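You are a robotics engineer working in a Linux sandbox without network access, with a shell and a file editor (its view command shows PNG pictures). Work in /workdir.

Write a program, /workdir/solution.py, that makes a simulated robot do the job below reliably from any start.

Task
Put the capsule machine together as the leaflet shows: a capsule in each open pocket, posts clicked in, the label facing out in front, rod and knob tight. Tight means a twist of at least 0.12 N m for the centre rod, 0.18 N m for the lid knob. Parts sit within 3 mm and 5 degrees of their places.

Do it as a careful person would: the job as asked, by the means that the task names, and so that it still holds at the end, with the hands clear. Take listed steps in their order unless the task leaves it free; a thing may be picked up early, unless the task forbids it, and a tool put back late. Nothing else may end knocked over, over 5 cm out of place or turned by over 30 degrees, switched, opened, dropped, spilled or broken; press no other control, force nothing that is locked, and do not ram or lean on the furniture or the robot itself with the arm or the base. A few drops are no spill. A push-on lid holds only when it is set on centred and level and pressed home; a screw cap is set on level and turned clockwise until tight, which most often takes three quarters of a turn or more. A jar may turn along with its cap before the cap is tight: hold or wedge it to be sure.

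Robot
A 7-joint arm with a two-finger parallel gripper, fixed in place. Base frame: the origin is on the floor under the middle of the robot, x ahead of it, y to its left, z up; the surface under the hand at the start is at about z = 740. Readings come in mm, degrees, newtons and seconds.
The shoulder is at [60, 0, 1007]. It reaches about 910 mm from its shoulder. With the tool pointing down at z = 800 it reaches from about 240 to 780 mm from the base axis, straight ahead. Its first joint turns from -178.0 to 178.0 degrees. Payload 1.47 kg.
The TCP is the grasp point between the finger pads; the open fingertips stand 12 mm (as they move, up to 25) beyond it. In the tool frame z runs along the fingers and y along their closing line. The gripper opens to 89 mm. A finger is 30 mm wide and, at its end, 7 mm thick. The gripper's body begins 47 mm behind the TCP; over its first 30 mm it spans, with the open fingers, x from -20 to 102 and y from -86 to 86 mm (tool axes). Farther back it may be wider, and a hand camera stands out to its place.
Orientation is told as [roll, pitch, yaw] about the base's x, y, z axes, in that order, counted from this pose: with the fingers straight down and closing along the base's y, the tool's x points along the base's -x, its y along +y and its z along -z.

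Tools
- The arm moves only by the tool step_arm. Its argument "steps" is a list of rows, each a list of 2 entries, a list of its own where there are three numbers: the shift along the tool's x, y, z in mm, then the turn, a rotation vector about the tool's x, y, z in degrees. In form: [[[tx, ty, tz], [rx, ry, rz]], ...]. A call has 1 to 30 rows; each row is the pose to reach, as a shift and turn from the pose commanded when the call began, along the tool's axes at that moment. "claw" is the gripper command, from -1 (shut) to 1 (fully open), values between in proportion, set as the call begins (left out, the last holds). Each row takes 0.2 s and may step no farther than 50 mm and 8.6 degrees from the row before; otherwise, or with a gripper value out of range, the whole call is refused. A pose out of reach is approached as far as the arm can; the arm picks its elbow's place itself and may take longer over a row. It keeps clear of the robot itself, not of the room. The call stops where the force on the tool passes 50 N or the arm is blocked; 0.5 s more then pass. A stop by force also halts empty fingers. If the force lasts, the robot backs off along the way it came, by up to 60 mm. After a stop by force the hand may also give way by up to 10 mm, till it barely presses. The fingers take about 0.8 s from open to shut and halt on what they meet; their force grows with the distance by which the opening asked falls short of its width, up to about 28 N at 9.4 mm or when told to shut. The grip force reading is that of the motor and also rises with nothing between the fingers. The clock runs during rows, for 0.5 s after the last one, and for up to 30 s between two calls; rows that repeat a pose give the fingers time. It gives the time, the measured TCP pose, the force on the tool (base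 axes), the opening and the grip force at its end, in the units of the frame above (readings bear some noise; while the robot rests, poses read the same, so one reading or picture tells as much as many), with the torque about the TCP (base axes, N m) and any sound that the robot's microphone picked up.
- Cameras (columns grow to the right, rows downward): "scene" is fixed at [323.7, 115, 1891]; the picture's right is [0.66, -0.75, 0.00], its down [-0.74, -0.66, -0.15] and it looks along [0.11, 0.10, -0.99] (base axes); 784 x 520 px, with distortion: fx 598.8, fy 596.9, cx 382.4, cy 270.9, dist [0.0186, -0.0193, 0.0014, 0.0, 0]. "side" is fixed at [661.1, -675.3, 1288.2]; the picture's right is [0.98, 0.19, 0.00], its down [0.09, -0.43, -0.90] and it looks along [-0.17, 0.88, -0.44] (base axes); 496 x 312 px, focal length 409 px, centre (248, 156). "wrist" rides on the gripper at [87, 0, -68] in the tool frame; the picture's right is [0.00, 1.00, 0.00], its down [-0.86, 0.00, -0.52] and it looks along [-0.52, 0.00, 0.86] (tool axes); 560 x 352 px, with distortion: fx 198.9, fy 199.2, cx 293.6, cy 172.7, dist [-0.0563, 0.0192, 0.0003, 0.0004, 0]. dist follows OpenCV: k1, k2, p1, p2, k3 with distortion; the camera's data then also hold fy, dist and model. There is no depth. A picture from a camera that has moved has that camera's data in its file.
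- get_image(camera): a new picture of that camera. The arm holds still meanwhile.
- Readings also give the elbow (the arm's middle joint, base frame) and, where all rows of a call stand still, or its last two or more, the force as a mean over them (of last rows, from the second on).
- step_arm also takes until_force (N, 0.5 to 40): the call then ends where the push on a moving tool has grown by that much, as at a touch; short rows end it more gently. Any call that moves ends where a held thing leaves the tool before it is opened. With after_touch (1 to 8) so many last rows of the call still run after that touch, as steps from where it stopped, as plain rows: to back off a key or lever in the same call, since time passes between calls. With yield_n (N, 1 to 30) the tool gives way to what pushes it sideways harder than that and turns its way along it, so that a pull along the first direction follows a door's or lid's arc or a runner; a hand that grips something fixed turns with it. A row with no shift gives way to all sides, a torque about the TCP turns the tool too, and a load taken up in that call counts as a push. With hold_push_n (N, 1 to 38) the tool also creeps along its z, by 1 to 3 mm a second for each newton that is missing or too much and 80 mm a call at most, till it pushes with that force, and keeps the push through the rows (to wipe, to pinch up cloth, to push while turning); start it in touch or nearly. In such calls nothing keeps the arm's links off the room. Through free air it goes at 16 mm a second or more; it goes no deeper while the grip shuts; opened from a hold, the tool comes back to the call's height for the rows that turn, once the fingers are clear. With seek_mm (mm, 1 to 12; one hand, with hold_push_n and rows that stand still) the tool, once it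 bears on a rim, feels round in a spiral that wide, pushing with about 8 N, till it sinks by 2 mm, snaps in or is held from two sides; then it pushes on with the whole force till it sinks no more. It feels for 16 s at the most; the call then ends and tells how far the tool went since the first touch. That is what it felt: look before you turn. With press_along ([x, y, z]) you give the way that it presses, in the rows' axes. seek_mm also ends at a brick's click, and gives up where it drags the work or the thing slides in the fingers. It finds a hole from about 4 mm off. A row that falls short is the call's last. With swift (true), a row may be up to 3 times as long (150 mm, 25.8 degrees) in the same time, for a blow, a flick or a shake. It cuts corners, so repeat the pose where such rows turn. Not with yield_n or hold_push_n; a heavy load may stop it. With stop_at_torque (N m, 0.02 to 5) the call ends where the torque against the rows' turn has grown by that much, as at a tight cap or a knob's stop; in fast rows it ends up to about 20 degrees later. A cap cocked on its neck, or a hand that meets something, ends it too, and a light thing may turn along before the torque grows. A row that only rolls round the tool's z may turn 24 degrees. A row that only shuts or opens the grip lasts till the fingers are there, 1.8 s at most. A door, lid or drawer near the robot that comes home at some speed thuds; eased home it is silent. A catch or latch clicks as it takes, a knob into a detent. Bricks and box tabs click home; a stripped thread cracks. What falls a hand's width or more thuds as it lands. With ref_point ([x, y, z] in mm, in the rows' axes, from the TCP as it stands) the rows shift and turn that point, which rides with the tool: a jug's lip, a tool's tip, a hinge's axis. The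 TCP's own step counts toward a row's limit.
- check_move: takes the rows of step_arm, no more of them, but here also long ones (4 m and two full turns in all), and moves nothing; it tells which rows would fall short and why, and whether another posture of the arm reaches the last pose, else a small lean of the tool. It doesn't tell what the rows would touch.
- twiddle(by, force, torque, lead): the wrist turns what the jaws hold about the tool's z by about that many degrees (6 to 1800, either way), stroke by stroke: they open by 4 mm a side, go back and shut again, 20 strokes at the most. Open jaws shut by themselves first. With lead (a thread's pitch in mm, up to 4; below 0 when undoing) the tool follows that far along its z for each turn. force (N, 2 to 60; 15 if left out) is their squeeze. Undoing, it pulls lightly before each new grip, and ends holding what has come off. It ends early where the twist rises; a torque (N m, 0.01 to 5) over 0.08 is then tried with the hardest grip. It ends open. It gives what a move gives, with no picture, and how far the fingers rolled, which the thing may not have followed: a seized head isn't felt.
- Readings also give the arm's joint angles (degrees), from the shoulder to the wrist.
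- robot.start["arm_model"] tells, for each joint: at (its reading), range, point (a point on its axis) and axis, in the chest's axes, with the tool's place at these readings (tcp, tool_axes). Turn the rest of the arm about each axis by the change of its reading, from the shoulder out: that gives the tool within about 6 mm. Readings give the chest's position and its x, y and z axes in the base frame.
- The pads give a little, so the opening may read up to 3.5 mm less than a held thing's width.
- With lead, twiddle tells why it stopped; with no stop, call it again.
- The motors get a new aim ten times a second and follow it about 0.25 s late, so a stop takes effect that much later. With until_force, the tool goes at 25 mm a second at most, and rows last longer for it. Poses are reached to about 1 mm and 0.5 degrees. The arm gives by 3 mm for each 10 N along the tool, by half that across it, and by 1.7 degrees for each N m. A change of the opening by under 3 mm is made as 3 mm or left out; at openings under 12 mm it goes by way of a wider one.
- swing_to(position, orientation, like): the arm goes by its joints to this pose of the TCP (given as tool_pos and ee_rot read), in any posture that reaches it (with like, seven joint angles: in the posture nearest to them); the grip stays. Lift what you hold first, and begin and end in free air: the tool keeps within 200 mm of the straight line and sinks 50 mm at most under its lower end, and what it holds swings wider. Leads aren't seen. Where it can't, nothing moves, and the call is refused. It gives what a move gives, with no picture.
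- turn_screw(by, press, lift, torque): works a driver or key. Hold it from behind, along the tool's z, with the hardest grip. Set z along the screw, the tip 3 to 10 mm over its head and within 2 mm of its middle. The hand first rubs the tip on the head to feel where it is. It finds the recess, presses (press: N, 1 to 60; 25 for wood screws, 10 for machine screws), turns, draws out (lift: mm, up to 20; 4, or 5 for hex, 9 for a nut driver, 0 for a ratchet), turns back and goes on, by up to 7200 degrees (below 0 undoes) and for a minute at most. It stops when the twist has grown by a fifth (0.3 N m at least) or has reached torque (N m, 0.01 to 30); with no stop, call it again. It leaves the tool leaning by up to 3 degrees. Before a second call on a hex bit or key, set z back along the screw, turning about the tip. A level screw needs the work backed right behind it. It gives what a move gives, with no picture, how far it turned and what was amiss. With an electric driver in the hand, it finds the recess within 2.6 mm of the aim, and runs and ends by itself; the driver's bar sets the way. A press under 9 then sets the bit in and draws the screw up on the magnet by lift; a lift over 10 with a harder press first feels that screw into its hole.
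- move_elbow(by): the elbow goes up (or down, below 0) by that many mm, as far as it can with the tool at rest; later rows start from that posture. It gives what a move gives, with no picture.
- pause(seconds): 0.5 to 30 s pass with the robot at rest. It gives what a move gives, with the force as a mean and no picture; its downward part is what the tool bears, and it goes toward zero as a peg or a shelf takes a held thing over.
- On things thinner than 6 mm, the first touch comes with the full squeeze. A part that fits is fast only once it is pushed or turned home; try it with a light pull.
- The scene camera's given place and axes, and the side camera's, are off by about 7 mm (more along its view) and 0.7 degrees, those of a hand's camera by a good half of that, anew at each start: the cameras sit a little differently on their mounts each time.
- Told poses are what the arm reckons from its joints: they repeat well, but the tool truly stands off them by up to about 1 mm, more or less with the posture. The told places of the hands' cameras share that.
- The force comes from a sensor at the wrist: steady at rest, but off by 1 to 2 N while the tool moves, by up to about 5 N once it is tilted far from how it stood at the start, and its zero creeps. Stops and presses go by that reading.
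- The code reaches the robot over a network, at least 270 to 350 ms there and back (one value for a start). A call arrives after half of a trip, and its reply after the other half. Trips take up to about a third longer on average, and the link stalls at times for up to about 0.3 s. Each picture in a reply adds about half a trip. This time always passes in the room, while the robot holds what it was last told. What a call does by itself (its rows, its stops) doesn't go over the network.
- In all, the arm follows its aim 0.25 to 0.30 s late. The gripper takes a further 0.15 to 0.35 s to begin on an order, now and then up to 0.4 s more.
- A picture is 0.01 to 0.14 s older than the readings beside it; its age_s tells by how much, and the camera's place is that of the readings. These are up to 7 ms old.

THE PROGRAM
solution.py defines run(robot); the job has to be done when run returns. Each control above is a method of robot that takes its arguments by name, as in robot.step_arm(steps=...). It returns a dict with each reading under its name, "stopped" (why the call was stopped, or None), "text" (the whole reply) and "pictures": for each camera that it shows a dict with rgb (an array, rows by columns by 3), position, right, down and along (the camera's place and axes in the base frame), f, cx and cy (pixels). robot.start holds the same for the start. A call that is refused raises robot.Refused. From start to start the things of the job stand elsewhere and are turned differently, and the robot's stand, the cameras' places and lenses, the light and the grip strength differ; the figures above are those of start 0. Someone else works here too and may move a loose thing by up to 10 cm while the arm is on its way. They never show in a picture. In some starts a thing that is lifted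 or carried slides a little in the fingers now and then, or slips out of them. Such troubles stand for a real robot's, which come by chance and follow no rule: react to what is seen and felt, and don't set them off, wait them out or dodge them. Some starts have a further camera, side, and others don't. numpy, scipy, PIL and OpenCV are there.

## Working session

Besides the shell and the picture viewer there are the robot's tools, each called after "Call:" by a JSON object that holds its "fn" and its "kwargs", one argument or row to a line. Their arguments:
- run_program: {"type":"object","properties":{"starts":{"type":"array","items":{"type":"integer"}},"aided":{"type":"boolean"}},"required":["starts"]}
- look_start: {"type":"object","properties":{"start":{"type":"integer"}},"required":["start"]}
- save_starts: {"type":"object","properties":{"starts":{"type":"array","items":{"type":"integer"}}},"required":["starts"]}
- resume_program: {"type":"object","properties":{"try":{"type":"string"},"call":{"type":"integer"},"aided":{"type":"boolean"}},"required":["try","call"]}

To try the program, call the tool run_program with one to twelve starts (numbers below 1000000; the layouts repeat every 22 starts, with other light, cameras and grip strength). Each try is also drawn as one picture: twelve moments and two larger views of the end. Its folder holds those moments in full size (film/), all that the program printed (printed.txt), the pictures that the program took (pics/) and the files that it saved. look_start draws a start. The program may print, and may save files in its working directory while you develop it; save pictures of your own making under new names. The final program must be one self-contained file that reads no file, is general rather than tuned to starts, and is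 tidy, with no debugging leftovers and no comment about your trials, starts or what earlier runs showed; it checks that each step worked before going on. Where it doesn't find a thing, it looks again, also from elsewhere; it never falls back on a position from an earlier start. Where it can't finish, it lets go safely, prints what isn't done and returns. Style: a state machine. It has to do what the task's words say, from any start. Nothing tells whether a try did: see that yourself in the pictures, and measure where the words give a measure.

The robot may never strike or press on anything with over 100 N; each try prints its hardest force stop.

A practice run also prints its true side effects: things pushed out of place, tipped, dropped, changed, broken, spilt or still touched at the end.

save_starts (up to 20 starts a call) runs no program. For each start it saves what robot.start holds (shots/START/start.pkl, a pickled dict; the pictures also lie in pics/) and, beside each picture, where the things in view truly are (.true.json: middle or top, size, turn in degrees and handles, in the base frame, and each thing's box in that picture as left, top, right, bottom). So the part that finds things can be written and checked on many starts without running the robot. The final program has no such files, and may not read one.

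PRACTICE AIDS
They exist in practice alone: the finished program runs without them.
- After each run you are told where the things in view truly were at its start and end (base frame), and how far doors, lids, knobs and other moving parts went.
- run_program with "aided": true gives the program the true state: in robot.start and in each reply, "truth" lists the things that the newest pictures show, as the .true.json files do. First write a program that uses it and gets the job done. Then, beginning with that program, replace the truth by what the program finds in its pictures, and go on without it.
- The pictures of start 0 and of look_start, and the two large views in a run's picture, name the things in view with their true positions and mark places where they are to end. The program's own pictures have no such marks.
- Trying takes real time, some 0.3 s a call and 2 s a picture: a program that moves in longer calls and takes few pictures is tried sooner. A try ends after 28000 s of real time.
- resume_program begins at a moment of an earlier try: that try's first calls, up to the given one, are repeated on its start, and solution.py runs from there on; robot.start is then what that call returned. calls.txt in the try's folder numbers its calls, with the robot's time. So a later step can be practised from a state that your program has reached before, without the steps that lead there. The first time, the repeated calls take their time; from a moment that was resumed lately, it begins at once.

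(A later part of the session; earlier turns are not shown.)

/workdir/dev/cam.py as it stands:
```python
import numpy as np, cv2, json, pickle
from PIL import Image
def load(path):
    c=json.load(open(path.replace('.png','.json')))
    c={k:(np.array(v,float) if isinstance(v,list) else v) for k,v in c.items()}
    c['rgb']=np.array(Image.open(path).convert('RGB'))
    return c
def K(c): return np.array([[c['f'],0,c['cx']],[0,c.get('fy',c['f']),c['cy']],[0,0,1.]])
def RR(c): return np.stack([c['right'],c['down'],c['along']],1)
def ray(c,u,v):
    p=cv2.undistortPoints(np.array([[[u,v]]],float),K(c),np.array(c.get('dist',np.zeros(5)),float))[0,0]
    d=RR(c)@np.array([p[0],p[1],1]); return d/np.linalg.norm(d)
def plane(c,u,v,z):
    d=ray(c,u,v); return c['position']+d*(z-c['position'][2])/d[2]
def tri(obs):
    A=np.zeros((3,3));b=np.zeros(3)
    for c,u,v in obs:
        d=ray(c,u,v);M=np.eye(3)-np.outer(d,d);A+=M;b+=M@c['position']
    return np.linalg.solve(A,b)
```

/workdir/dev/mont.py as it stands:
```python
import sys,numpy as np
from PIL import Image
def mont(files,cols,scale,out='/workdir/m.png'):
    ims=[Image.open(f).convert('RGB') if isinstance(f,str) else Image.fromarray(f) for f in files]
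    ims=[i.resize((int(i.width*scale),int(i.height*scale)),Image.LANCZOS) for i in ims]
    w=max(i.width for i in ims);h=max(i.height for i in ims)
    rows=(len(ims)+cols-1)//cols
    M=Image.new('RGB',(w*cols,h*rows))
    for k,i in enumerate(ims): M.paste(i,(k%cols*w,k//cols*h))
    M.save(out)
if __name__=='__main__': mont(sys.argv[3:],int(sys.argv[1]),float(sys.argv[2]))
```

```bash
cd /workdir && ls dev dev/src && wc -l dev/src/*.py && grep -n "KNOB" dev/src/*.py | cut -c1-200
```

```text
dev:
a.py
b0.py
build.py
cal0.npy
cam.py
crop.py
debug.py
ed.py
ev.py
fl.py
k1.py
k2.py
k3.py
k4.py
kin.py
leaflet.png
lg.sh
lg2.sh
lib0.py
m1.py
m2.py
m3.py
m4.py
m5.py
m6.py
m7.py
m8.py
meas.py
mk.sh
mont.py
names.py
ov.py
p0.pkl
sec.sh
sl.py
slips.py
sr.py
src
src_v1
src_v2
src_v3
src_v4
src_v5
src_v6
src_v7
t1.py
t10.py
t11.py
t12.py
t13.py
t14.py
t15.py
t16.py
t17.py
t18.py
t19.py
t2.py
t3.py
t4.py
t5.py
t6.py
t7.py
t8.py
t9.py
tr.py
truth.py
tt.py
why.py
x1.py
x2.py
x3.py
zoom.py

dev/src:
1_geom.py
2_models.py
3_vision.py
4_find.py
5_arm.py
6_plan.py
7_job.py
   100 dev/src/1_geom.py
   262 dev/src/2_models.py
   359 dev/src/3_vision.py
   270 dev/src/4_find.py
   254 dev/src/5_arm.py
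   254 dev/src/6_plan.py
   983 dev/src/7_job.py
  2482 total
dev/src/2_models.py:216:KNOB = Shape(
dev/src/2_models.py:221:KNOB_SURFACE = turned([(0, 0), (11, 0), (11, 16.5), (14, 16.5), (14, 19.3), (10.6, 22.3), (0, 22.3)])
dev/src/2_models.py:235:SQUAT = (CAPSULE, KNOB)    # these look much the same from all sides
dev/src/2_models.py:236:SAFE_LEAN = {CAPSULE: 25, KNOB: 25, DECK: 35, WHEEL: 35}    # from which these right themselves
dev/src/2_models.py:241:         KNOB: (np.vstack([ring(radius, 0) for radius in (2, 4, 6)]), ring(10, 0), (0, 0, -1), 66)}
dev/src/4_find.py:9:           MECHANISM: (52, 350, 4500), KNOB: (22, 120, 1300)}
dev/src/4_find.py:135:    points, normals, facets = KNOB_SURFACE
dev/src/4_find.py:137:             * in_sight(carry(pose, points), eye, [(KNOB, pose), *others]) for eye in (p.pose[:3, 3] for p in pictures)]
dev/src/4_find.py:144:    middle = carry(pose, KNOB.middle)
dev/src/6_plan.py:36:    KNOB: Handling({0: 28}, 4, (12.4,), [(frame(z=17), 28)], proud=4.4, torque=0.18),
dev/src/7_job.py:40:        Part("lid knob", KNOB, frame(z=218.6), base=rod),
dev/src/7_job.py:190:        if shape is KNOB and tilt_of(guess) > TIPPED:
dev/src/7_job.py:225:            if shape is KNOB:
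dev/src/7_job.py:379:        return self.sight_rod if self.part.shape is KNOB else self.approach
dev/src/7_job.py:644:        last_steps = {ROD: self.screw, KNOB: self.screw, POST: self.click, PANE: self.probe}
```

```bash
cd /workdir && cat dev/t19.py && cat dev/ev.py
```

```text
# replay way_round at each confirm (from the logged search pose)
import sys;sys.path.insert(0,'/workdir/dev')
from ev import *
import ev
ev.log=lambda *a:None
for d in sorted(glob.glob('/workdir/runs/03[1-9]_*')):
    if sys.argv[1] not in ' '.join(l for l in open(d+'/log.txt') if 'slipped' in l): continue
    r=Run(d.split('/')[-1]);k=0
    for n in [int(l.split('@')[0]) for l in open(d+'/log.txt') if ' confirm ' in l]:
        es=[e for e in r.ev if e['n']==n and e['tag']=='confirm']
        if not es or sys.argv[1] not in es[0]['part']: continue
        k+=1
        if k>int(sys.argv[2]): break
        e=es[0];j=job_at(r,n);sc=j.scene;ps=group(r,n,'confirm');sh=j.part.shape
        j.part.pose=[x for x in r.ev if x['n']<=n and x['tag']=='search' and x['fits']][-1]['fits'][0][1]
        P,q=sc.way_round(ps,j.part);old=e['fits'][0][1]
        f=lambda P:f'{carry(P,sh.middle).round()} {bearing(P[:3,2]):.0f} {tilt_of(P):.0f}'
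        tr=[(x['centre'],x['yaw'],x['tilt']) for x in (e['truth'] or []) if sys.argv[1] in x['name']]
        print(d[-12:],n,'old',f(old),'new %.2f'%q,f(P),[round(float(mark_match(ps,sh,x)),2) for x in flips(sh,P)[::3]] if sh in MARKS else '',tr if len(tr)<2 else '',flush=True)
import glob,sys,json,time,pickle
exec('\n'.join(open(f).read() for f in sorted(glob.glob('/workdir/dev/src/*.py'))))
exec(open('/workdir/dev/debug.py').read())
print=_print
def log(s,*a): print(s)
from cam import load
from mont import mont
np.set_printoptions(precision=2,suppress=True,linewidth=200)
class Run:
    def __init__(s,name):
        s.d=glob.glob(f'/workdir/runs/{name}' if '_' in name else f'/workdir/runs/{name}_*')[0];s.ev=pickle.load(open(s.d+'/ev.pkl','rb'))
        s.files=sorted(glob.glob(s.d+'/pics/*wrist.png'));s.pos=np.array([json.load(open(f[:-3]+'json'))['position'] for f in s.files])
        s.cam=Camera(s.ev[0]['mount']);s.cam.correction=s.ev[-1]['corr']
    def e(s,n): return [e for e in s.ev if e['n']==n][-1]
    def pic(s,n):
        e=s.e(n);i=np.linalg.norm(s.pos-e['told'][:3,3],axis=1).argmin();return Picture(load(s.files[i]),s.cam,e['opening'])
    def raw(s,i,o=88.8): return Picture(load(s.files[i]),s.cam,o)
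    def things(s,n): return [(SHAPES[a],b) for a,b in s.e(n)['things']]
    def cp(s,i=0): return {p['name']:p for p in pickle.load(open(sorted(glob.glob(s.d+'/cp*.pkl'))[i],'rb'))['parts']}
def ortho(p,pose,x0,x1,y0,y1,k=6):
    X,Y=np.meshgrid(np.arange(x0,x1,1/k),np.arange(y1,y0,-1/k));px=p.project(carry(pose,np.dstack([X,Y,0*X]))).astype(np.float32)
    im=np.clip(cv2.remap(p.rgb,px[...,0],px[...,1],cv2.INTER_CUBIC)*125,0,255).astype(np.uint8)
    for x in range(-200,200,10):
        for y in range(-200,300,10):
            if x0<x<x1 and y0<y<y1: cv2.circle(im,(int((x-x0)*k),int((y1-y)*k)),2 if x%50==0 and y%50==0 else 1,(255,0,255),-1)
    return im
def job_at(r,n):
    """a Job without robot, in the state of event n"""
    e=r.e(n);cps=sorted(glob.glob(r.d+'/cp*.pkl'),key=lambda f:int(f.split('cp')[-1][:-4]))
    st=pickle.load(open([f for f in cps if int(f.split('cp')[-1][:-4])<n][-1],'rb'))
    j=Job.__new__(Job);j.scene=sc=Scene();j.arm=a=Arm.__new__(Arm);a.kinematics=Kinematics.__new__(Kinematics);vars(a.kinematics).update(st['kin']);a.camera=r.cam
    sc.table=e['table'];j.random=np.random.default_rng(0);j.decoys=[];j.setbacks=j.mishaps=0;j.misfit=False
    for p in sc.everything:
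        d=[d for d in (e.get('parts') or st['parts']) if d['name']==p.name][0];vars(p).update({k:v for k,v in d.items() if k not in('place','symmetry')})
    sc.fixtures+=[(SURROUNDINGS,frame(*(a_+b)/2,TABLE,bearing(b-a_)-90)) for a_,b in table_sides(sc.table)[:2]]
    j.part=[p for p in sc.parts if p.name==e['part']][0]
    if 'parts' not in e:
        L=[p for p in sc.everything if p.pose is not None and p is not j.part]
        if len(L)==len(e['things']):
            for p,(a_,b) in zip(L,e['things']): p.pose=b
    return j
def group(r,n,tag):
    """pictures logged with one log line"""
    i=[k for k,e in enumerate(r.ev) if e['n']==n and e['tag']==tag][0];ns=[n]
    while i>0 and r.ev[i-1]['tag']==tag and len(ns)<{'search':6,'confirm':3}.get(tag,2) and abs(r.ev[i-1]['n']-ns[0])<7: i-=1;ns.insert(0,r.ev[i]['n'])
    return [r.pic(k) for k in ns]
```

```bash
cd /workdir && cat dev/src/4_find.py
```

```text
# ---------------------------------------------------------------- finding things on the table

ON_TABLE = (5, 5, 0, 0, 0, 5)
ANY_WAY = (5, 5, 5, 8, 8, 8)
# The height and the least and greatest area of the patch of colour that gives a thing away.
PATCHES = {BODY: (80, 12000, 60000), RACK: (22, 12000, 70000), LID: (12, 9000, 40000),
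           WHEEL: (10, 2500, 14000), DECK: (5, 5000, 19000), BRUSH: (19, 1000, 6000),
           STAND: (8, 500, 10000), DRAWER: (30, 1400, 8000), CAPSULE: (24, 80, 1100),
           MECHANISM: (52, 350, 4500), KNOB: (22, 120, 1300)}


def resting_poses(shape, point):
    """The ways in which a thing may lie at a point, and how far a fit may stray from them."""
    if shape is not BRUSH:
        return all_turns(shape, point), ON_TABLE
    leans = [frame(z=z, pitch=pitch) @ frame(z=-19) for z, pitch in ((15, -26), (22, 0), (19, 28))]
    return [pose @ lean for pose in all_turns(shape, point) for lean in leans], ANY_WAY


def table_outline(pictures):
    corners = []
    for picture in pictures:
        mask = cv2.morphologyEx(picture.colours["green"] & picture.clear, cv2.MORPH_OPEN, np.ones((7, 7)))
        for contour in cv2.findContours(mask, cv2.RETR_EXTERNAL, cv2.CHAIN_APPROX_SIMPLE)[0]:
            if cv2.contourArea(contour) > 0.02 * mask.size:
                corners.extend(picture.on_level(contour, TABLE)[:, :2])
    return cv2.convexHull(np.array(corners, np.float32)) if corners else None


def table_sides(table):
    """The two corners of each side, in the order that has the table on the left; the ends come first."""
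    corners = cv2.boxPoints(cv2.minAreaRect(table))
    return sorted(zip(corners, np.roll(corners, -1, 0)), key=lambda side: np.linalg.norm(side[1] - side[0]))


def inside(table, point):
    """How far a point lies within the table's edge."""
    return cv2.pointPolygonTest(table, (float(point[0]), float(point[1])), True)


def sightings(pictures, shape, table, others):
    """Poses and qualities of all that looks like a shape and is none of others, the best first."""
    height, smallest, largest = PATCHES[shape]
    seeds, found = [], []
    for picture in pictures:
        for seed in picture.blobs(next(iter(shape.paints)), TABLE + height, smallest, largest):
            ray = seed + np.arange(-12, 300, 4)[:, None] * unit(picture.pose[:3, 3] - seed)
            if inside(table, seed) > -15 and distance_to(ray, others).min() > 1:
                seeds.append((unit(seed - picture.pose[:3, 3])[2], seed))
    tried = []
    for _, seed in sorted(seeds, key=lambda entry: entry[0])[:12]:
        views = by_view(pictures, seed)
        if not views or any(np.linalg.norm((seed - point)[:2]) < near for point, near in tried):
            continue
        poses, spread = resting_poses(shape, seed)
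        span = 40 if shape is STAND else np.clip(0.25 * shape.radius, 8, 30)
        pose, quality = locate(views, shape, poses, span, spread, others, keep=8 if shape is BRUSH else 3)
        tried.append((seed, max(span / 2, 0.6 * shape.radius * (quality > 0.6))))
        found.append((pose, quality))
    distinct = []
    for pose, quality in sorted(found, key=lambda entry: -entry[1]):
        if all(gap(pose, other)[0] > 20 for other, _ in distinct):
            distinct.append((pose, quality))
    return distinct


def facing_front(pictures, body):
    """Of the body's four look-alike turns, the one with the notch in the front wall."""
    def mismatch(pose):
        notch = Shape(BODY.solids, [outline(oblong(24, 9.5, -30, -70.5), 100, 2)])
        along = abs(notch.edges[:, 3]) > 0.5
        supports = []
        for chosen in (along, ~along):
            part = Shape(BODY.solids, [notch.edges[chosen]])
            supports.append(refine(pictures, part, pose, (0.1, 0.1, 0, 0, 0, 0), reaches=(1.2,))[1])
        return supports[0] - supports[1]
    return min((body @ frame(yaw=turn) for turn in (0, 90, 180, 270)), key=mismatch)


def find_leaflet(pictures, table, shoulder):
    """The pose of the standing leaflet, from the long straight foot of its white sheet."""
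    best = None, 0.4
    for picture in pictures:
        mask = cv2.morphologyEx(picture.colours["pale"] & picture.clear, cv2.MORPH_CLOSE, np.ones((7, 7)))
        for contour in cv2.findContours(mask, cv2.RETR_LIST, cv2.CHAIN_APPROX_SIMPLE)[0]:
            corners = picture.on_level(cv2.approxPolyDP(contour, 3, True), TABLE + 5)
            for a, b in zip(corners, np.roll(corners, 1, 0)):
                if not 140 < np.linalg.norm(b - a) < 450 or min(inside(table, a), inside(table, b)) < 20:
                    continue
                if np.cross(b - a, a - shoulder)[2] < 0:
                    a, b = b, a
                along = unit(b - a)
                yaw = np.degrees(np.arctan2(along[1], along[0]))
                poses = [frame(*middle[:2], TABLE, yaw) for middle in (a + 210 * along, b - 210 * along)]
                views = [picture, *(p for p in pictures if p is not picture)]
                best = max(best, locate(views, LEAFLET, poses, 12), key=lambda entry: entry[1])
    return best[0]


def label_share(pictures, pane):
    """How much of the label's yellow shows on a pane's -y side, whichever way the pane leans."""
    shares = [0.0]
    for picture, lean in itertools.product(pictures, (-PANE_LEAN, PANE_LEAN)):
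        points = carry(pane @ frame(roll=lean), LABEL)
        if unit(picture.pose[:3, 3] - points.mean(0)) @ pane[:3, 1] < -0.25:
            yellow = picture.colours["yellow"] & picture.clear
            shares.append(picture.lookup(yellow, picture.project(points)).mean())
    return max(shares)


def label_match(pictures, pane):
    """How well the label shows where a pose has it: bright from the front and dull from behind."""
    total, points = 0.0, carry(pane, LABEL)
    for picture in pictures:
        front = -unit(picture.pose[:3, 3] - points.mean(0)) @ pane[:3, 1]
        bright, dull = (picture.lookup(picture.colours[colour] & picture.clear, picture.project(points)).mean()
                        for colour in ("yellow", "straw"))
        total += abs(front) * (bright + dull) + front * (3 * bright - dull)
    return total


def mark_match(pictures, shape, pose):
    """How clearly a part's dark mark shows where a pose has it; below zero where it is missing."""
    total, (*rows, normal, slant) = 0.0, MARKS[shape]
    for picture in pictures:
        if unit(carry(inverse(pose), picture.pose[:3, 3])) @ normal > np.cos(np.radians(slant)):
            mark, beside = (picture.lookup(picture.rgb.sum(2), picture.project(carry(pose, row[:, :3]))) for row in rows)
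            total += 0.82 - np.percentile(mark, 15) / (np.median(beside) + 0.01)
    return total


def fit_knob(pictures, pose, others):
    """Slides the knob into its best fit. It is a mirror, so its outline hardly shows once it lies; the
    quality is the share of the sheen nearby that is explained if all that faces one way looks the same."""
    points, normals, facets = KNOB_SURFACE
    areas = [np.maximum(normals @ unit(carry(inverse(pose), eye)), 0)
             * in_sight(carry(pose, points), eye, [(KNOB, pose), *others]) for eye in (p.pose[:3, 3] for p in pictures)]
    for step in (8, 5, 3, 2, 1, 0.5):
        shifts, explained = step * np.array(list(itertools.product((0, -1, 1), (0, -1, 1), [0]))), 0
        for picture, area in zip(pictures, areas):
            seen = picture.lookup(picture.sheen, picture.project(carry(pose, points) + shifts[:, None]), ...)
            explained += ((seen * area @ facets) ** 2 / (area @ facets + 1)).sum((0, 2))
        pose = shifted(pose, shifts[explained.argmax()])
    middle = carry(pose, KNOB.middle)
    disc = np.array([cell for cell in itertools.product(range(-22, 23), repeat=2) if np.hypot(*cell) < 22])
    nearby = [p.lookup(p.sheen, p.project(middle + disc @ null_space([middle - p.pose[:3, 3]]).T), ...)
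              for p in pictures]
    return pose, explained.max() / (np.square(nearby).sum() + 30)


# ---------------------------------------------------------------- finding a part that has fallen

def table_grid(table, pitch, margin):
    low, high = table.min((0, 1)), table.max((0, 1))
    points = itertools.product(np.arange(low[0], high[0], pitch), np.arange(low[1], high[1], pitch), [TABLE])
    return np.array([point for point in points if inside(table, point) > margin])


def grounded(points, things):
    """Points moved up or down to the top of whatever stands there."""
    levels = TABLE + np.arange(208, -1, -2.0)
    columns = np.repeat(np.array(points, float)[:, None], len(levels), 1)
    columns[..., 2] = levels
    solid = distance_to(columns, [thing for thing in things if thing[0] not in (PANE, POST, ROD)], 1) <= 0
    solid[:, -1] = True
    return columns[np.arange(len(columns)), solid.argmax(1)]


def unexplained(picture, things, table):
    """A picture in which the leaflet and the edges of the table and of the things count as hidden."""
    mask = picture.clear.copy()
    rim = carry(inverse(picture.pose), outline(list(table[:, 0]), TABLE, 1)[:, :3])
    for pixel in picture.pixels(rim[rim[:, 2] > 50]):
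        cv2.circle(mask, np.round(pixel).astype(int).tolist(), 3, 0, -1)
    for shape, pose in things:
        if shape is LEAFLET:
            hull = cv2.convexHull(picture.project(carry(pose, shape.skin)).astype(np.int32))
            cv2.polylines(cv2.fillConvexPoly(mask, hull, 0), [hull], True, 0, 8)
        points, directions = visible_edges(picture, shape, pose, every=True)
        ends = picture.project(carry(pose, points[:, None] + [[-2.5], [2.5]] * directions[:, None]))
        cv2.polylines(mask, list(np.round(ends).astype(np.int32)), False, 0, 2)
    rest = copy.copy(picture)
    rest.clear = mask
    return rest


def own_support(rests, shape, pose, quality, others):
    """What is left of a fit's quality in pictures from which the edges of other things are gone."""
    quality = min(quality, 0.05 + refine(rests, shape, pose, (0.1, 0.1, 0, 0, 0, 0), others, reaches=(1.2,))[1])
    own = edges_shown(rests, shape, pose, others)
    return quality * min(1.0, own.sum() / (0.3 * len(own) + 10))


def match_scores(pictures, maps, shape, poses):
    """How well each of many poses matches the pictures' edge maps and colours."""
    edges, total = thinned(shape.all_edges, 60).astype(np.float32), 0.0
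    for picture, image in zip(pictures, maps):
        to_camera = (inverse(picture.pose) @ poses).astype(np.float32)
        turns, shifts = to_camera[:, :3, :3].transpose(0, 2, 1), to_camera[:, None, :3, 3]
        points = edges[:, :3] @ turns + shifts
        normals = unit(np.cross(edges[:, 3:6] @ turns, points))
        layer = np.round(np.arctan2(normals[..., 1], normals[..., 0]) / np.pi * DIRECTIONS).astype(int)
        total += picture.lookup(image, picture.pixels(points + edges[:, 6:7] * normals), layer % DIRECTIONS).mean(1)
        for colour, painted in shape.paints.items():
            pixels = picture.pixels(thinned(painted, 10).astype(np.float32) @ turns + shifts)
            total += 0.3 / len(shape.paints) * picture.lookup(picture.colours[colour], pixels).mean(1)
    return total


def strewn(shape, seeds, random):
    """For each seed a pose that rests at its level, on a face or leaning on an edge."""
    count = len(seeds)
    angles = np.c_[random.uniform(0, 360, count), random.uniform(-45, 45, count) * random.integers(0, 2, count)]
    faces = Rotation.create_group("O").as_matrix()[random.integers(0, 24, count)]
    turns = Rotation.from_euler("ZX", angles, degrees=True).as_matrix() @ faces
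    poses = np.tile(np.eye(4), (count, 1, 1))
    poses[:, :3, :3] = turns
    poses[:, :3, 3] = seeds - (turns @ random.choice(shape.all_edges, count)[:, :3, None])[..., 0]
    poses[:, 2, 3] = seeds[:, 2] - (turns[:, 2] @ shape.skin.T).min(1)
    return poses


def jostled(shape, poses, size, random):
    """Poses moved at random so that their edges shift by about size; half of them stay level."""
    values = random.normal(0, size, (len(poses), 6)) * random.uniform(0.2, 1.2, (len(poses), 1))
    values[::2, 2:5] = 0
    moved = poses.copy()
    moved[:, :3, :3] = Rotation.from_rotvec(1.5 * values[:, 3:] / shape.radius).as_matrix() @ poses[:, :3, :3]
    moved[:, :3, 3] += values[:, :3] + (poses - moved)[:, :3, :3] @ shape.middle
    return moved


def hunt(pictures, shape, seeds, table, others, random):
    """Likely poses, the best first, of a part that may lie at any of seeds and in any way."""
    fresh = [np.where(unexplained(p, others, table).clear, p.edge_maps, np.float32(0.12)) for p in pictures]

    @lru_cache(maxsize=1)
    def maps(size):
        kernel = np.ones((2 * size - 1, 2 * size - 1))
        return [np.array([cv2.GaussianBlur(cv2.dilate(cv2.blur(layer, (2, 2)), kernel), (0, 0), 0.6 * size)
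                          for layer in layers]) for layers in fresh]

    seeds = grounded(seeds, others)
    odds = np.ones(len(seeds))
    for picture, layers in zip(pictures, fresh):
        signs = sum((picture.colours[colour] for colour in shape.paints), layers.max(0))
        odds *= 0.05 + picture.lookup(cv2.GaussianBlur(signs, (0, 0), 4), picture.project(seeds + 8 * UP))
    poses, scores = [], []
    for _ in range(20):
        poses.append(strewn(shape, random.choice(seeds, 4000, p=odds / odds.sum()), random))
        scores.append(match_scores(pictures, maps(3), shape, poses[-1]))
    poses, scores = np.concatenate(poses), np.concatenate(scores)
    for size, keep in ((3, 400), (3, 250), (2, 150), (2, 100), (2, 60), (1, 40), (1, 30), (1, 20), (1, 16)):
        poses = poses[np.argsort(-scores)[:8 * keep]]
        sunk = distance_to(np.array([carry(pose, thinned(shape.skin, 40)) for pose in poses]), others, 1).min(1)
        poses = poses[np.argsort(sunk < -3 * size, kind="stable")]
        cells = np.round(np.c_[(poses[:, :3, :3] @ shape.middle + poses[:, :3, 3]) / 20, 1.5 * poses[:, :3, 2]])
        poses = poses[np.sort(np.unique(cells, axis=0, return_index=True)[1])[:keep]]
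        for _ in range(2):
            brood = jostled(shape, np.repeat(poses, 24, 0), 1.6 * size, random)
            brood[::24] = poses
            scores = match_scores(pictures, maps(size), shape, brood).reshape(-1, 24)
            poses, scores = brood[24 * np.arange(len(poses)) + scores.argmax(1)], scores.max(1)
    return list(poses[np.argsort(-scores)])


def flips(shape, pose):
    """A pose and those turned half round about the part's middle."""
    middle = frame(*shape.middle)
    return [pose @ middle @ frame(yaw=yaw, roll=roll) @ inverse(middle) for roll in (0, 180) for yaw in (0, 180)]
```

```bash
cd /workdir && cat dev/src/2_models.py
```

```text
# ---------------------------------------------------------------- shapes
# An edge sample is a point, a direction, a radius and a side. Where the radius is not zero, the
# sample stands for the outline of a round thing, which lies that far beside the point. Where the
# side is not zero, it counts only from where its upright face is hidden (1) or shows (-1).

def line(a, b, radius=0.0, pitch=2.5):
    a, b = np.array(a, float), np.array(b, float)
    count = max(2, int(np.linalg.norm(b - a) / pitch))
    points = a + np.linspace(0, 1, count + 2)[1:-1, None] * (b - a)
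    return np.c_[points, np.tile([*unit(b - a), radius, 0], (count, 1))]


def outline(corners, z, pitch=2.5):
    sides = zip(corners, [*corners[1:], corners[0]])
    return np.vstack([line([*a, z], [*b, z], pitch=pitch) for a, b in sides])


def uprights(corners, z0, z1, pitch=2.5):
    return np.vstack([line([*c, z0], [*c, z1], pitch=pitch) for c in corners])


def oblong(half_x, half_y, x=0.0, y=0.0):
    return [(x - half_x, y - half_y), (x + half_x, y - half_y),
            (x + half_x, y + half_y), (x - half_x, y + half_y)]


def ring(radius, z, x=0.0, y=0.0):
    """A circle; a radius below zero makes it the edge of a hole."""
    a = np.linspace(0, 2 * np.pi, max(12, int(2.5 * abs(radius))), endpoint=False)
    return np.c_[x + radius * np.cos(a), y + radius * np.sin(a), z + 0 * a,
                 -np.sin(a), np.cos(a), np.zeros((len(a), 3))]


def shaft(radius, z0, z1, x=0.0, y=0.0):
    return np.vstack([line((x, y, z0), (x, y, z1), side * radius) for side in (-1, 1)])


def ball(radius, z):
    return ring(0, z) + [0, 0, 0, 0, 0, 0, radius, 0]


def plate(edges, thickness):
    """The upper and lower edges of a plate, each only where it is the plate's silhouette."""
    return np.vstack([edges + [0, 0, 0, 0, 0, 0, 0, 1], edges + [0, 0, -thickness, 0, 0, 0, 0, -1]])


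def turned(profile):
    """Points on a turned surface, their normals scaled by area, and which of them face the same way."""
    side = np.vstack([line((a[0], 0, a[1]), (b[0], 0, b[1]), pitch=1.3) for a, b in zip(profile, profile[1:])])
    turns = np.array([frame(yaw=yaw)[:3, :3] for yaw in range(0, 360, 8)])
    points, normals = np.vstack(side[:, :3] @ turns), np.vstack(np.cross([0, 1, 0], side[:, 3:6]) @ turns)
    facets = np.unique(np.round(4 * normals) + 0.0, axis=0, return_inverse=True)[1].ravel()
    return points, 0.2 * normals * np.hypot(*points[:, :2].T)[:, None], np.eye(facets.max() + 1)[facets]


def box(half_x, half_y, z0, z1, x=0.0, y=0.0):
    return [x, y, (z0 + z1) / 2, half_x, half_y, (z1 - z0) / 2, 0]


def drum(radius, z0, z1, x=0.0, y=0.0):
    return [x, y, (z0 + z1) / 2, radius, radius, (z1 - z0) / 2, 1]


class Shape:
    """What a thing looks like (edges, points of given colours) and the room that it takes."""

    def __init__(self, solids, edges=(), paints=None, symmetry=1, flanks=(), opaque=None):
        self.solids = np.array(solids, float)
        self.opaque = self.solids[:opaque]    # the others are clear
        self.edges = np.vstack([np.zeros((0, 8)), *edges])
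        self.all_edges = np.vstack([self.edges, *flanks])    # with those that matter once it has tipped over
        self.paints = {colour: np.vstack(points)[:, :3] for colour, points in (paints or {}).items()}
        self.symmetry = symmetry    # look-alike turns about z; 0 for a round thing
        low = (self.solids[:, :3] - self.solids[:, 3:6]).min(0)
        high = (self.solids[:, :3] + self.solids[:, 3:6]).max(0)
        self.middle, self.radius = (low + high) / 2, np.linalg.norm(high - low) / 2
        self.height = high[2]

    def distance(self, points):
        """Signed distance from points in the shape's own frame to its solids."""
        nearest = np.full(points.shape[:-1], np.inf)
        for x, y, z, half_x, half_y, half_z, is_round in self.solids:
            dx, dy = abs(points[..., 0] - x), abs(points[..., 1] - y)
            dz = abs(points[..., 2] - z) - half_z
            dx, dy = (np.hypot(dx, dy) - half_x, -half_y) if is_round else (dx - half_x, dy - half_y)
            outside = np.sqrt(sum(np.maximum(d, 0) ** 2 for d in (dx, dy, dz)))
            within = np.minimum(np.maximum(np.maximum(dx, dy), dz), 0)
            nearest = np.minimum(nearest, outside + within)
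        return nearest

    def hides(self, points, eye):
        """Which points the solids hide from an eye, all in the shape's own frame."""
        hidden, rays = np.zeros(len(points), bool), unit(eye - points) + 1e-9
        for solid in self.opaque:
            start, half = points - solid[:3], solid[3:6] - 0.25
            enter, leave = np.sort([(-half - start) / rays, (half - start) / rays], axis=0)
            if solid[6]:
                speed = (rays[:, :2] ** 2).sum(1)
                closest = -(start * rays)[:, :2].sum(1) / speed
                chord = np.sqrt(np.maximum(closest ** 2 + (half[0] ** 2 - (start[:, :2] ** 2).sum(1)) / speed, 0))
                enter[:, :2], leave[:, :2] = (closest - chord)[:, None], (closest + chord)[:, None]
            hidden |= np.maximum(enter.max(1), 1.5) < leave.min(1)
        return hidden

    def drawn_as(self, *edges):
        other = copy.copy(self)
        other.edges = other.all_edges = np.vstack(edges)
        return other

    @cached_property
    def skin(self):
        """Points on the solids' surfaces, for clearance checks."""
        clouds = []
        for solid in self.solids:
            axes = [np.linspace(-1, 1, min(9, int(half / 4) + 2)) for half in solid[3:6]]
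            cube = np.array(list(itertools.product(*axes)))
            cube = cube[abs(cube).max(1) == 1]
            if solid[6]:
                cube[:, :2] = unit(cube[:, :2]) * abs(cube[:, :2]).max(1, keepdims=True)
            clouds.append(solid[:3] + cube * solid[3:6])
        return np.vstack(clouds)


def merged(pieces):
    """One shape, as seen from above, out of several that are given with their offsets."""
    whole = Shape(np.vstack([shape.opaque + np.r_[offset, np.zeros(4)] for shape, offset in pieces]),
                  [shape.edges + np.r_[offset, np.zeros(5)] for shape, offset in pieces])
    for shape, offset in pieces:
        for colour, points in shape.paints.items():
            shown = (points + offset)[~whole.hides(points + offset, 2000 * UP)]
            if len(shown) > len(whole.paints.get(colour, ())):
                whole.paints[colour] = shown
    return whole


SOCKETS = oblong(71, 71)
POCKETS = [(36, 0), (0, 36), (-36, 0), (0, -36)]
RIM = [(-54, -80), (-54, -61), (-61, -61), (-61, 61), (61, 61), (61, -61), (-6, -61),
       (-6, -80), (80, -80), (80, 80), (-80, 80), (-80, -80)]
MECHANISM_TOP = [(-30, -12.4), (30, -12.4), (30, -8.3), (23.5, -8.3), (23.5, 12.4),
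                 (-23.5, 12.4), (-23.5, -8.3), (-30, -8.3)]
BRUSH_PLATE = [(19, -57), (19, 57), (4.4, 57), (-18.8, 20), (-18.8, -20), (4.4, -57)]
ROD_SLOT = frame(-87.4, -58, 8)
POST_SLOTS = [frame(x, y, 10) for x, y in oblong(27.5, 27.5, -85.2, 22.5)]
PANE_SLOTS = [frame(62.5, y, 8) for y in (-57, -19, 19, 57)]
SLOT_EDGES = [*[outline(oblong(5.7, 5.7, *slot[:2, 3]), 22) for slot in POST_SLOTS],
              *[outline(oblong(67, 2.1, *slot[:2, 3]), 22, 5) for slot in PANE_SLOTS]]
PANE_LEAN = 4.0
LABEL = np.array(list(itertools.product(range(-52, 53, 4), [-1.5], (69, 77, 85))))

BODY = Shape(
    [box(80, 9.5, 0, 100, y=70.5), box(9.5, 80, 0, 100, x=70.5), box(9.5, 80, 0, 100, x=-70.5),
     box(43, 9.5, 0, 100, 37, -70.5), box(13, 9.5, 0, 100, -67, -70.5),
     box(80, 9.5, 0, 50, y=-70.5), drum(8, 0, 76), box(16, 38, 0, 50, 32, -23)],
    [outline(RIM, 100, 4), *[outline(oblong(5.5, 5.5, *s), 100) for s in SOCKETS]],
    {"red": [outline(oblong(70, 70), 100, 12)]}, symmetry=4,
    flanks=[outline(oblong(80, 80), 0, 4), uprights([*oblong(80, 80), *oblong(61, 61)], 0, 100, 4)])
DRAWER = Shape(
    [box(19.2, 38.4, 0, 31), box(15.8, 3, 0, 75)],
    [outline(oblong(15.8, 3), 75, 1.5), plate(outline(oblong(19.2, 38.4), 31), 31),
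     uprights(oblong(15.8, 3), 40, 75, 5)],
    {"black": [outline(oblong(14, 32), 25, 8), line((-13, 0, 70), (13, 0, 70))]}, symmetry=2,
    flanks=[uprights(oblong(19.2, 38.4), 0, 31)])
MECHANISM = Shape(
    [box(23.5, 12.4, 8, 58), box(30, 2.05, 0, 58, y=-10.35), box(28, 1.95, 0, 47.5, y=14.35),
     box(19.7, 5.7, 25, 30, y=-22.3), box(11, 2.1, 15, 38, y=-14.5)],
    [outline(MECHANISM_TOP, 58, 2), outline(oblong(19.7, 5.7, y=-22.3), 30, 3)],
    {"pale": [outline(oblong(20, 9), 55, 5), line((-16, -23, 29), (16, -23, 29), pitch=4)]},
    flanks=[uprights(oblong(30, 2.05, y=-10.35), 0, 58, 3), outline(oblong(30, 2.05, y=-10.35), 0, 3),
            uprights([(-23.5, 12.4), (23.5, 12.4)], 48, 58), uprights([(-28, 16.3), (28, 16.3)], 0, 47),
            line((-28, 16.3, 47.5), (28, 16.3, 47.5)), outline(oblong(28, 1.95, y=14.35), 0, 3),
            outline(oblong(19.7, 5.7, y=-22.3), 25, 3), *[line((x, -8, 8), (x, 12, 8), 0, 1.5) for x in (-23.5, 23.5)]])
DECK = Shape(
    [box(60, 60, 0, 5), box(10, 10, 0, 24), box(8.5, 8.5, 0, 28),
     drum(3, 0, 18, 50, 50), drum(3, 0, 18, 50, -50)],
    [plate(outline(oblong(60, 60), 5, 3), 5), plate(ring(-17.2, 5, 36), 5), ring(4.2, 28)],
    {"pale": [outline(oblong(56, 56), 5, 14), *[ring(8, 5, *p) for p in POCKETS[1:]]]})
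WHEEL = Shape(
    [drum(57, 0, 10.2), box(14.5, 14.5, 0, 30)],
    [plate(ring(57, 10.2)[::2], 10.2), *[plate(ring(-16.9, 10.2, *p), 10.2) for p in POCKETS],
     outline(oblong(14.5, 14.5), 30, 4), outline(oblong(10.5, 10.5), 30)],
    {"blue": [ring(2, 10, *c) for c in oblong(30, 30)]}, symmetry=4)
BRUSH = Shape(
    [*[box(7.3 + 2.32 * k, 57 - 7.4 * k, 16, 19.4, x=11.7 - 2.32 * k) for k in range(6)],
     box(3, 17.7, 16, 38, x=2), drum(6.5, 0, 19, 12, 50), drum(6.5, 0, 19, 12, -50)],
    [plate(outline(BRUSH_PLATE, 19.4), 3.5), outline(oblong(3, 17.7, x=2), 38, 2),
     uprights(oblong(3, 17.7, x=2), 21, 38, 4), shaft(6.5, 0, 15, 12, 50), shaft(6.5, 0, 15, 12, -50)],
    {"yellow": [outline([(16, -53), (16, 53), (6, 53), (-15, 19), (-15, -19), (6, -53)], 19.4, 8),
                line((2, -16, 37), (2, 16, 37), pitch=5)]})
STAND = Shape(
    [box(58.8, 27.4, 0, 8), box(25, 20, 0, 20), box(3, 16, 0, 20, x=50), box(3, 16, 0, 20, x=-50)],
    [outline(oblong(58.8, 27.4), 8, 4)], {"wood": [outline(oblong(55, 24), 8, 10)]}, symmetry=2,
    flanks=[outline(oblong(58.8, 27.4), 0, 4)])
CAPSULE = Shape(
    [drum(15.5, 0, 12), drum(14.5, 0, 22), drum(11.5, 0, 28), drum(6, 0, 32)],
    [ring(15.5, 12), ring(15.5, 0.5), ball(10.7, 20)],
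    {"pink": [ring(3, 24), ring(6, 21)]}, symmetry=0, flanks=[shaft(15.5, 0, 12)], opaque=1)
CAPSULE_FOOT = {"orange": ring(10, 0)[:, :3]}    # all that shows of one that stands on its head
ROD = Shape(
    [drum(3.5, 12.5, 160), drum(11, 58, 77.5)],
    [shaft(3.5, 82, 144), shaft(3.8, 146, 160), ring(11, 77.5), ring(3.5, 160), shaft(3.5, 13, 56),
     shaft(11, 58, 77.5)], symmetry=0, flanks=[ring(11, 58), ring(3.5, 12.5), ring(3.5, 144)])
POST = Shape(
    [box(8.5, 8.5, 12, 112), box(5, 5, 0, 12)],
    [outline(oblong(2.3, 2.3, *c), 112) for c in oblong(5.8, 5.8)], symmetry=4,
    flanks=[uprights([*oblong(9, 9), *oblong(9, 2), *oblong(2, 9)], 14, 106, 8),
            outline(oblong(9, 9), 11, 2), uprights(oblong(5, 5), 0, 12), outline(oblong(4.5, 4.5), 0)])
PANE = Shape(
    [box(66, 1.5, 0, 99)],
    [outline(oblong(66, 1.55), 99, 4), uprights([(-66, 0), (66, 0)], 20, 99, 6)], symmetry=2,
    flanks=[outline(oblong(66, 1.55), 0, 4), uprights([(-66, 0), (66, 0)], 0, 99, 3)], opaque=0)
LID = Shape(
    [box(84.5, 84.5, 0, 12), drum(20, 0, 26)],
    [plate(outline(oblong(84.4, 84.4), 11.8, 5), 11.8), ring(20, 26), ring(5.2, 26)],
    {"red": [outline(oblong(78, 78), 12, 20), outline(oblong(45, 45), 12, 20)]}, symmetry=4)
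KNOB = Shape(
    [drum(14, 0, 18.5), drum(11, 0, 22.3)],
    [ring(10.6, 22.3), ring(14, 18.5)], {"pale": [ring(4, 22.3), ring(8, 22.3)]}, symmetry=0,
    flanks=[ring(14, 0), shaft(14, 0, 18)])
# The knob as it shows: its sides mirror the table, so it looks slimmer than it is.
KNOB_SURFACE = turned([(0, 0), (11, 0), (11, 16.5), (14, 16.5), (14, 19.3), (10.6, 22.3), (0, 22.3)])
RACK = Shape(
    [box(142.5, 80, 0, 22), drum(10.5, 0, 50, -87.4, -58)],
    [outline(oblong(142.5, 80), 22, 5)], {"wood": [outline(oblong(135, 73), 22, 20)]}, symmetry=2,
    flanks=[*SLOT_EDGES, outline(oblong(142.5, 80), 0, 5), ring(10, 50, -87.4, -58), shaft(10, 22, 50, -87.4, -58)])
LEAFLET = Shape(
    [box(210, 90 - 4.6 * k, 0, 16 * k, y=90 + 4.6 * k) for k in range(1, 17)],
    [line((-210, 0, 5), (210, 0, 5), pitch=8),
     *[line((x, 0, 5), (x, 110, 196), pitch=6) for x in (-210, 210)]],
    {"pale": [line((-200, 3, 11), (200, 3, 11), pitch=20)]})
SURROUNDINGS = Shape([box(200, 700, 0, 700, x=320)], opaque=0)    # past an end of the table, anything may stand
PEDESTAL = Shape([box(150, 170, -60, 0, 18, 37), drum(60, 0, 330, 60), drum(40, 0, 1000, -115, 155)],
                 opaque=0)    # the robot's own plate, column and camera mast
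SLOTTED_RACK = RACK.drawn_as(RACK.edges, *SLOT_EDGES)
SQUAT = (CAPSULE, KNOB)    # these look much the same from all sides
SAFE_LEAN = {CAPSULE: 25, KNOB: 25, DECK: 35, WHEEL: 35}    # from which these right themselves
LYING_PITCH = {ROD: 95.3, CAPSULE: 97.0}    # these rest on a collar and on one end
# Dark marks that tell which way up a part is: points on and beside the mark, the way that it faces,
# and up to which slant it shows.
MARKS = {MECHANISM: (*(line((-13, -12.4, z), (13, -12.4, z)) for z in (50, 55)), (0, -1, 0), 66),
         KNOB: (np.vstack([ring(radius, 0) for radius in (2, 4, 6)]), ring(10, 0), (0, 0, -1), 66)}
ROD_TIP = ROD.drawn_as(shaft(3.8, 149, 160), ring(3.5, 160))


def tip_length(opening):
    """How far the fingertips stand beyond the TCP: they swing forward as they shut."""
    return np.interp(opening, [0, 8, 22, 33, 44, 67, 89], [24.4, 24.8, 25, 24.6, 23.4, 19.3, 12])


def fingers(opening):
    tip, pad = tip_length(opening), opening / 2
    layers = [(pad, pad + 7, tip - 17, tip), (pad, pad + 11.5, tip - 33, tip - 17),
              (pad, pad + 18, tip - 45, tip - 33), (pad * 0.8, pad * 0.8 + 36, -36, tip - 45),
              (pad * 0.6, pad * 0.6 + 54, -47, -36)]
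    return [box(15, (outer - inner) / 2, z0, z1, y=side * (outer + inner) / 2)
            for inner, outer, z0, z1 in layers for side in (-1, 1)]


@lru_cache(maxsize=64)
def hand(opening):
    """Fingers, gripper body and camera in the tool's frame."""
    return Shape([*fingers(opening), box(32, 60 + 0.3 * opening, -150, -47), box(38, 30, -125, -47, x=66)])
```

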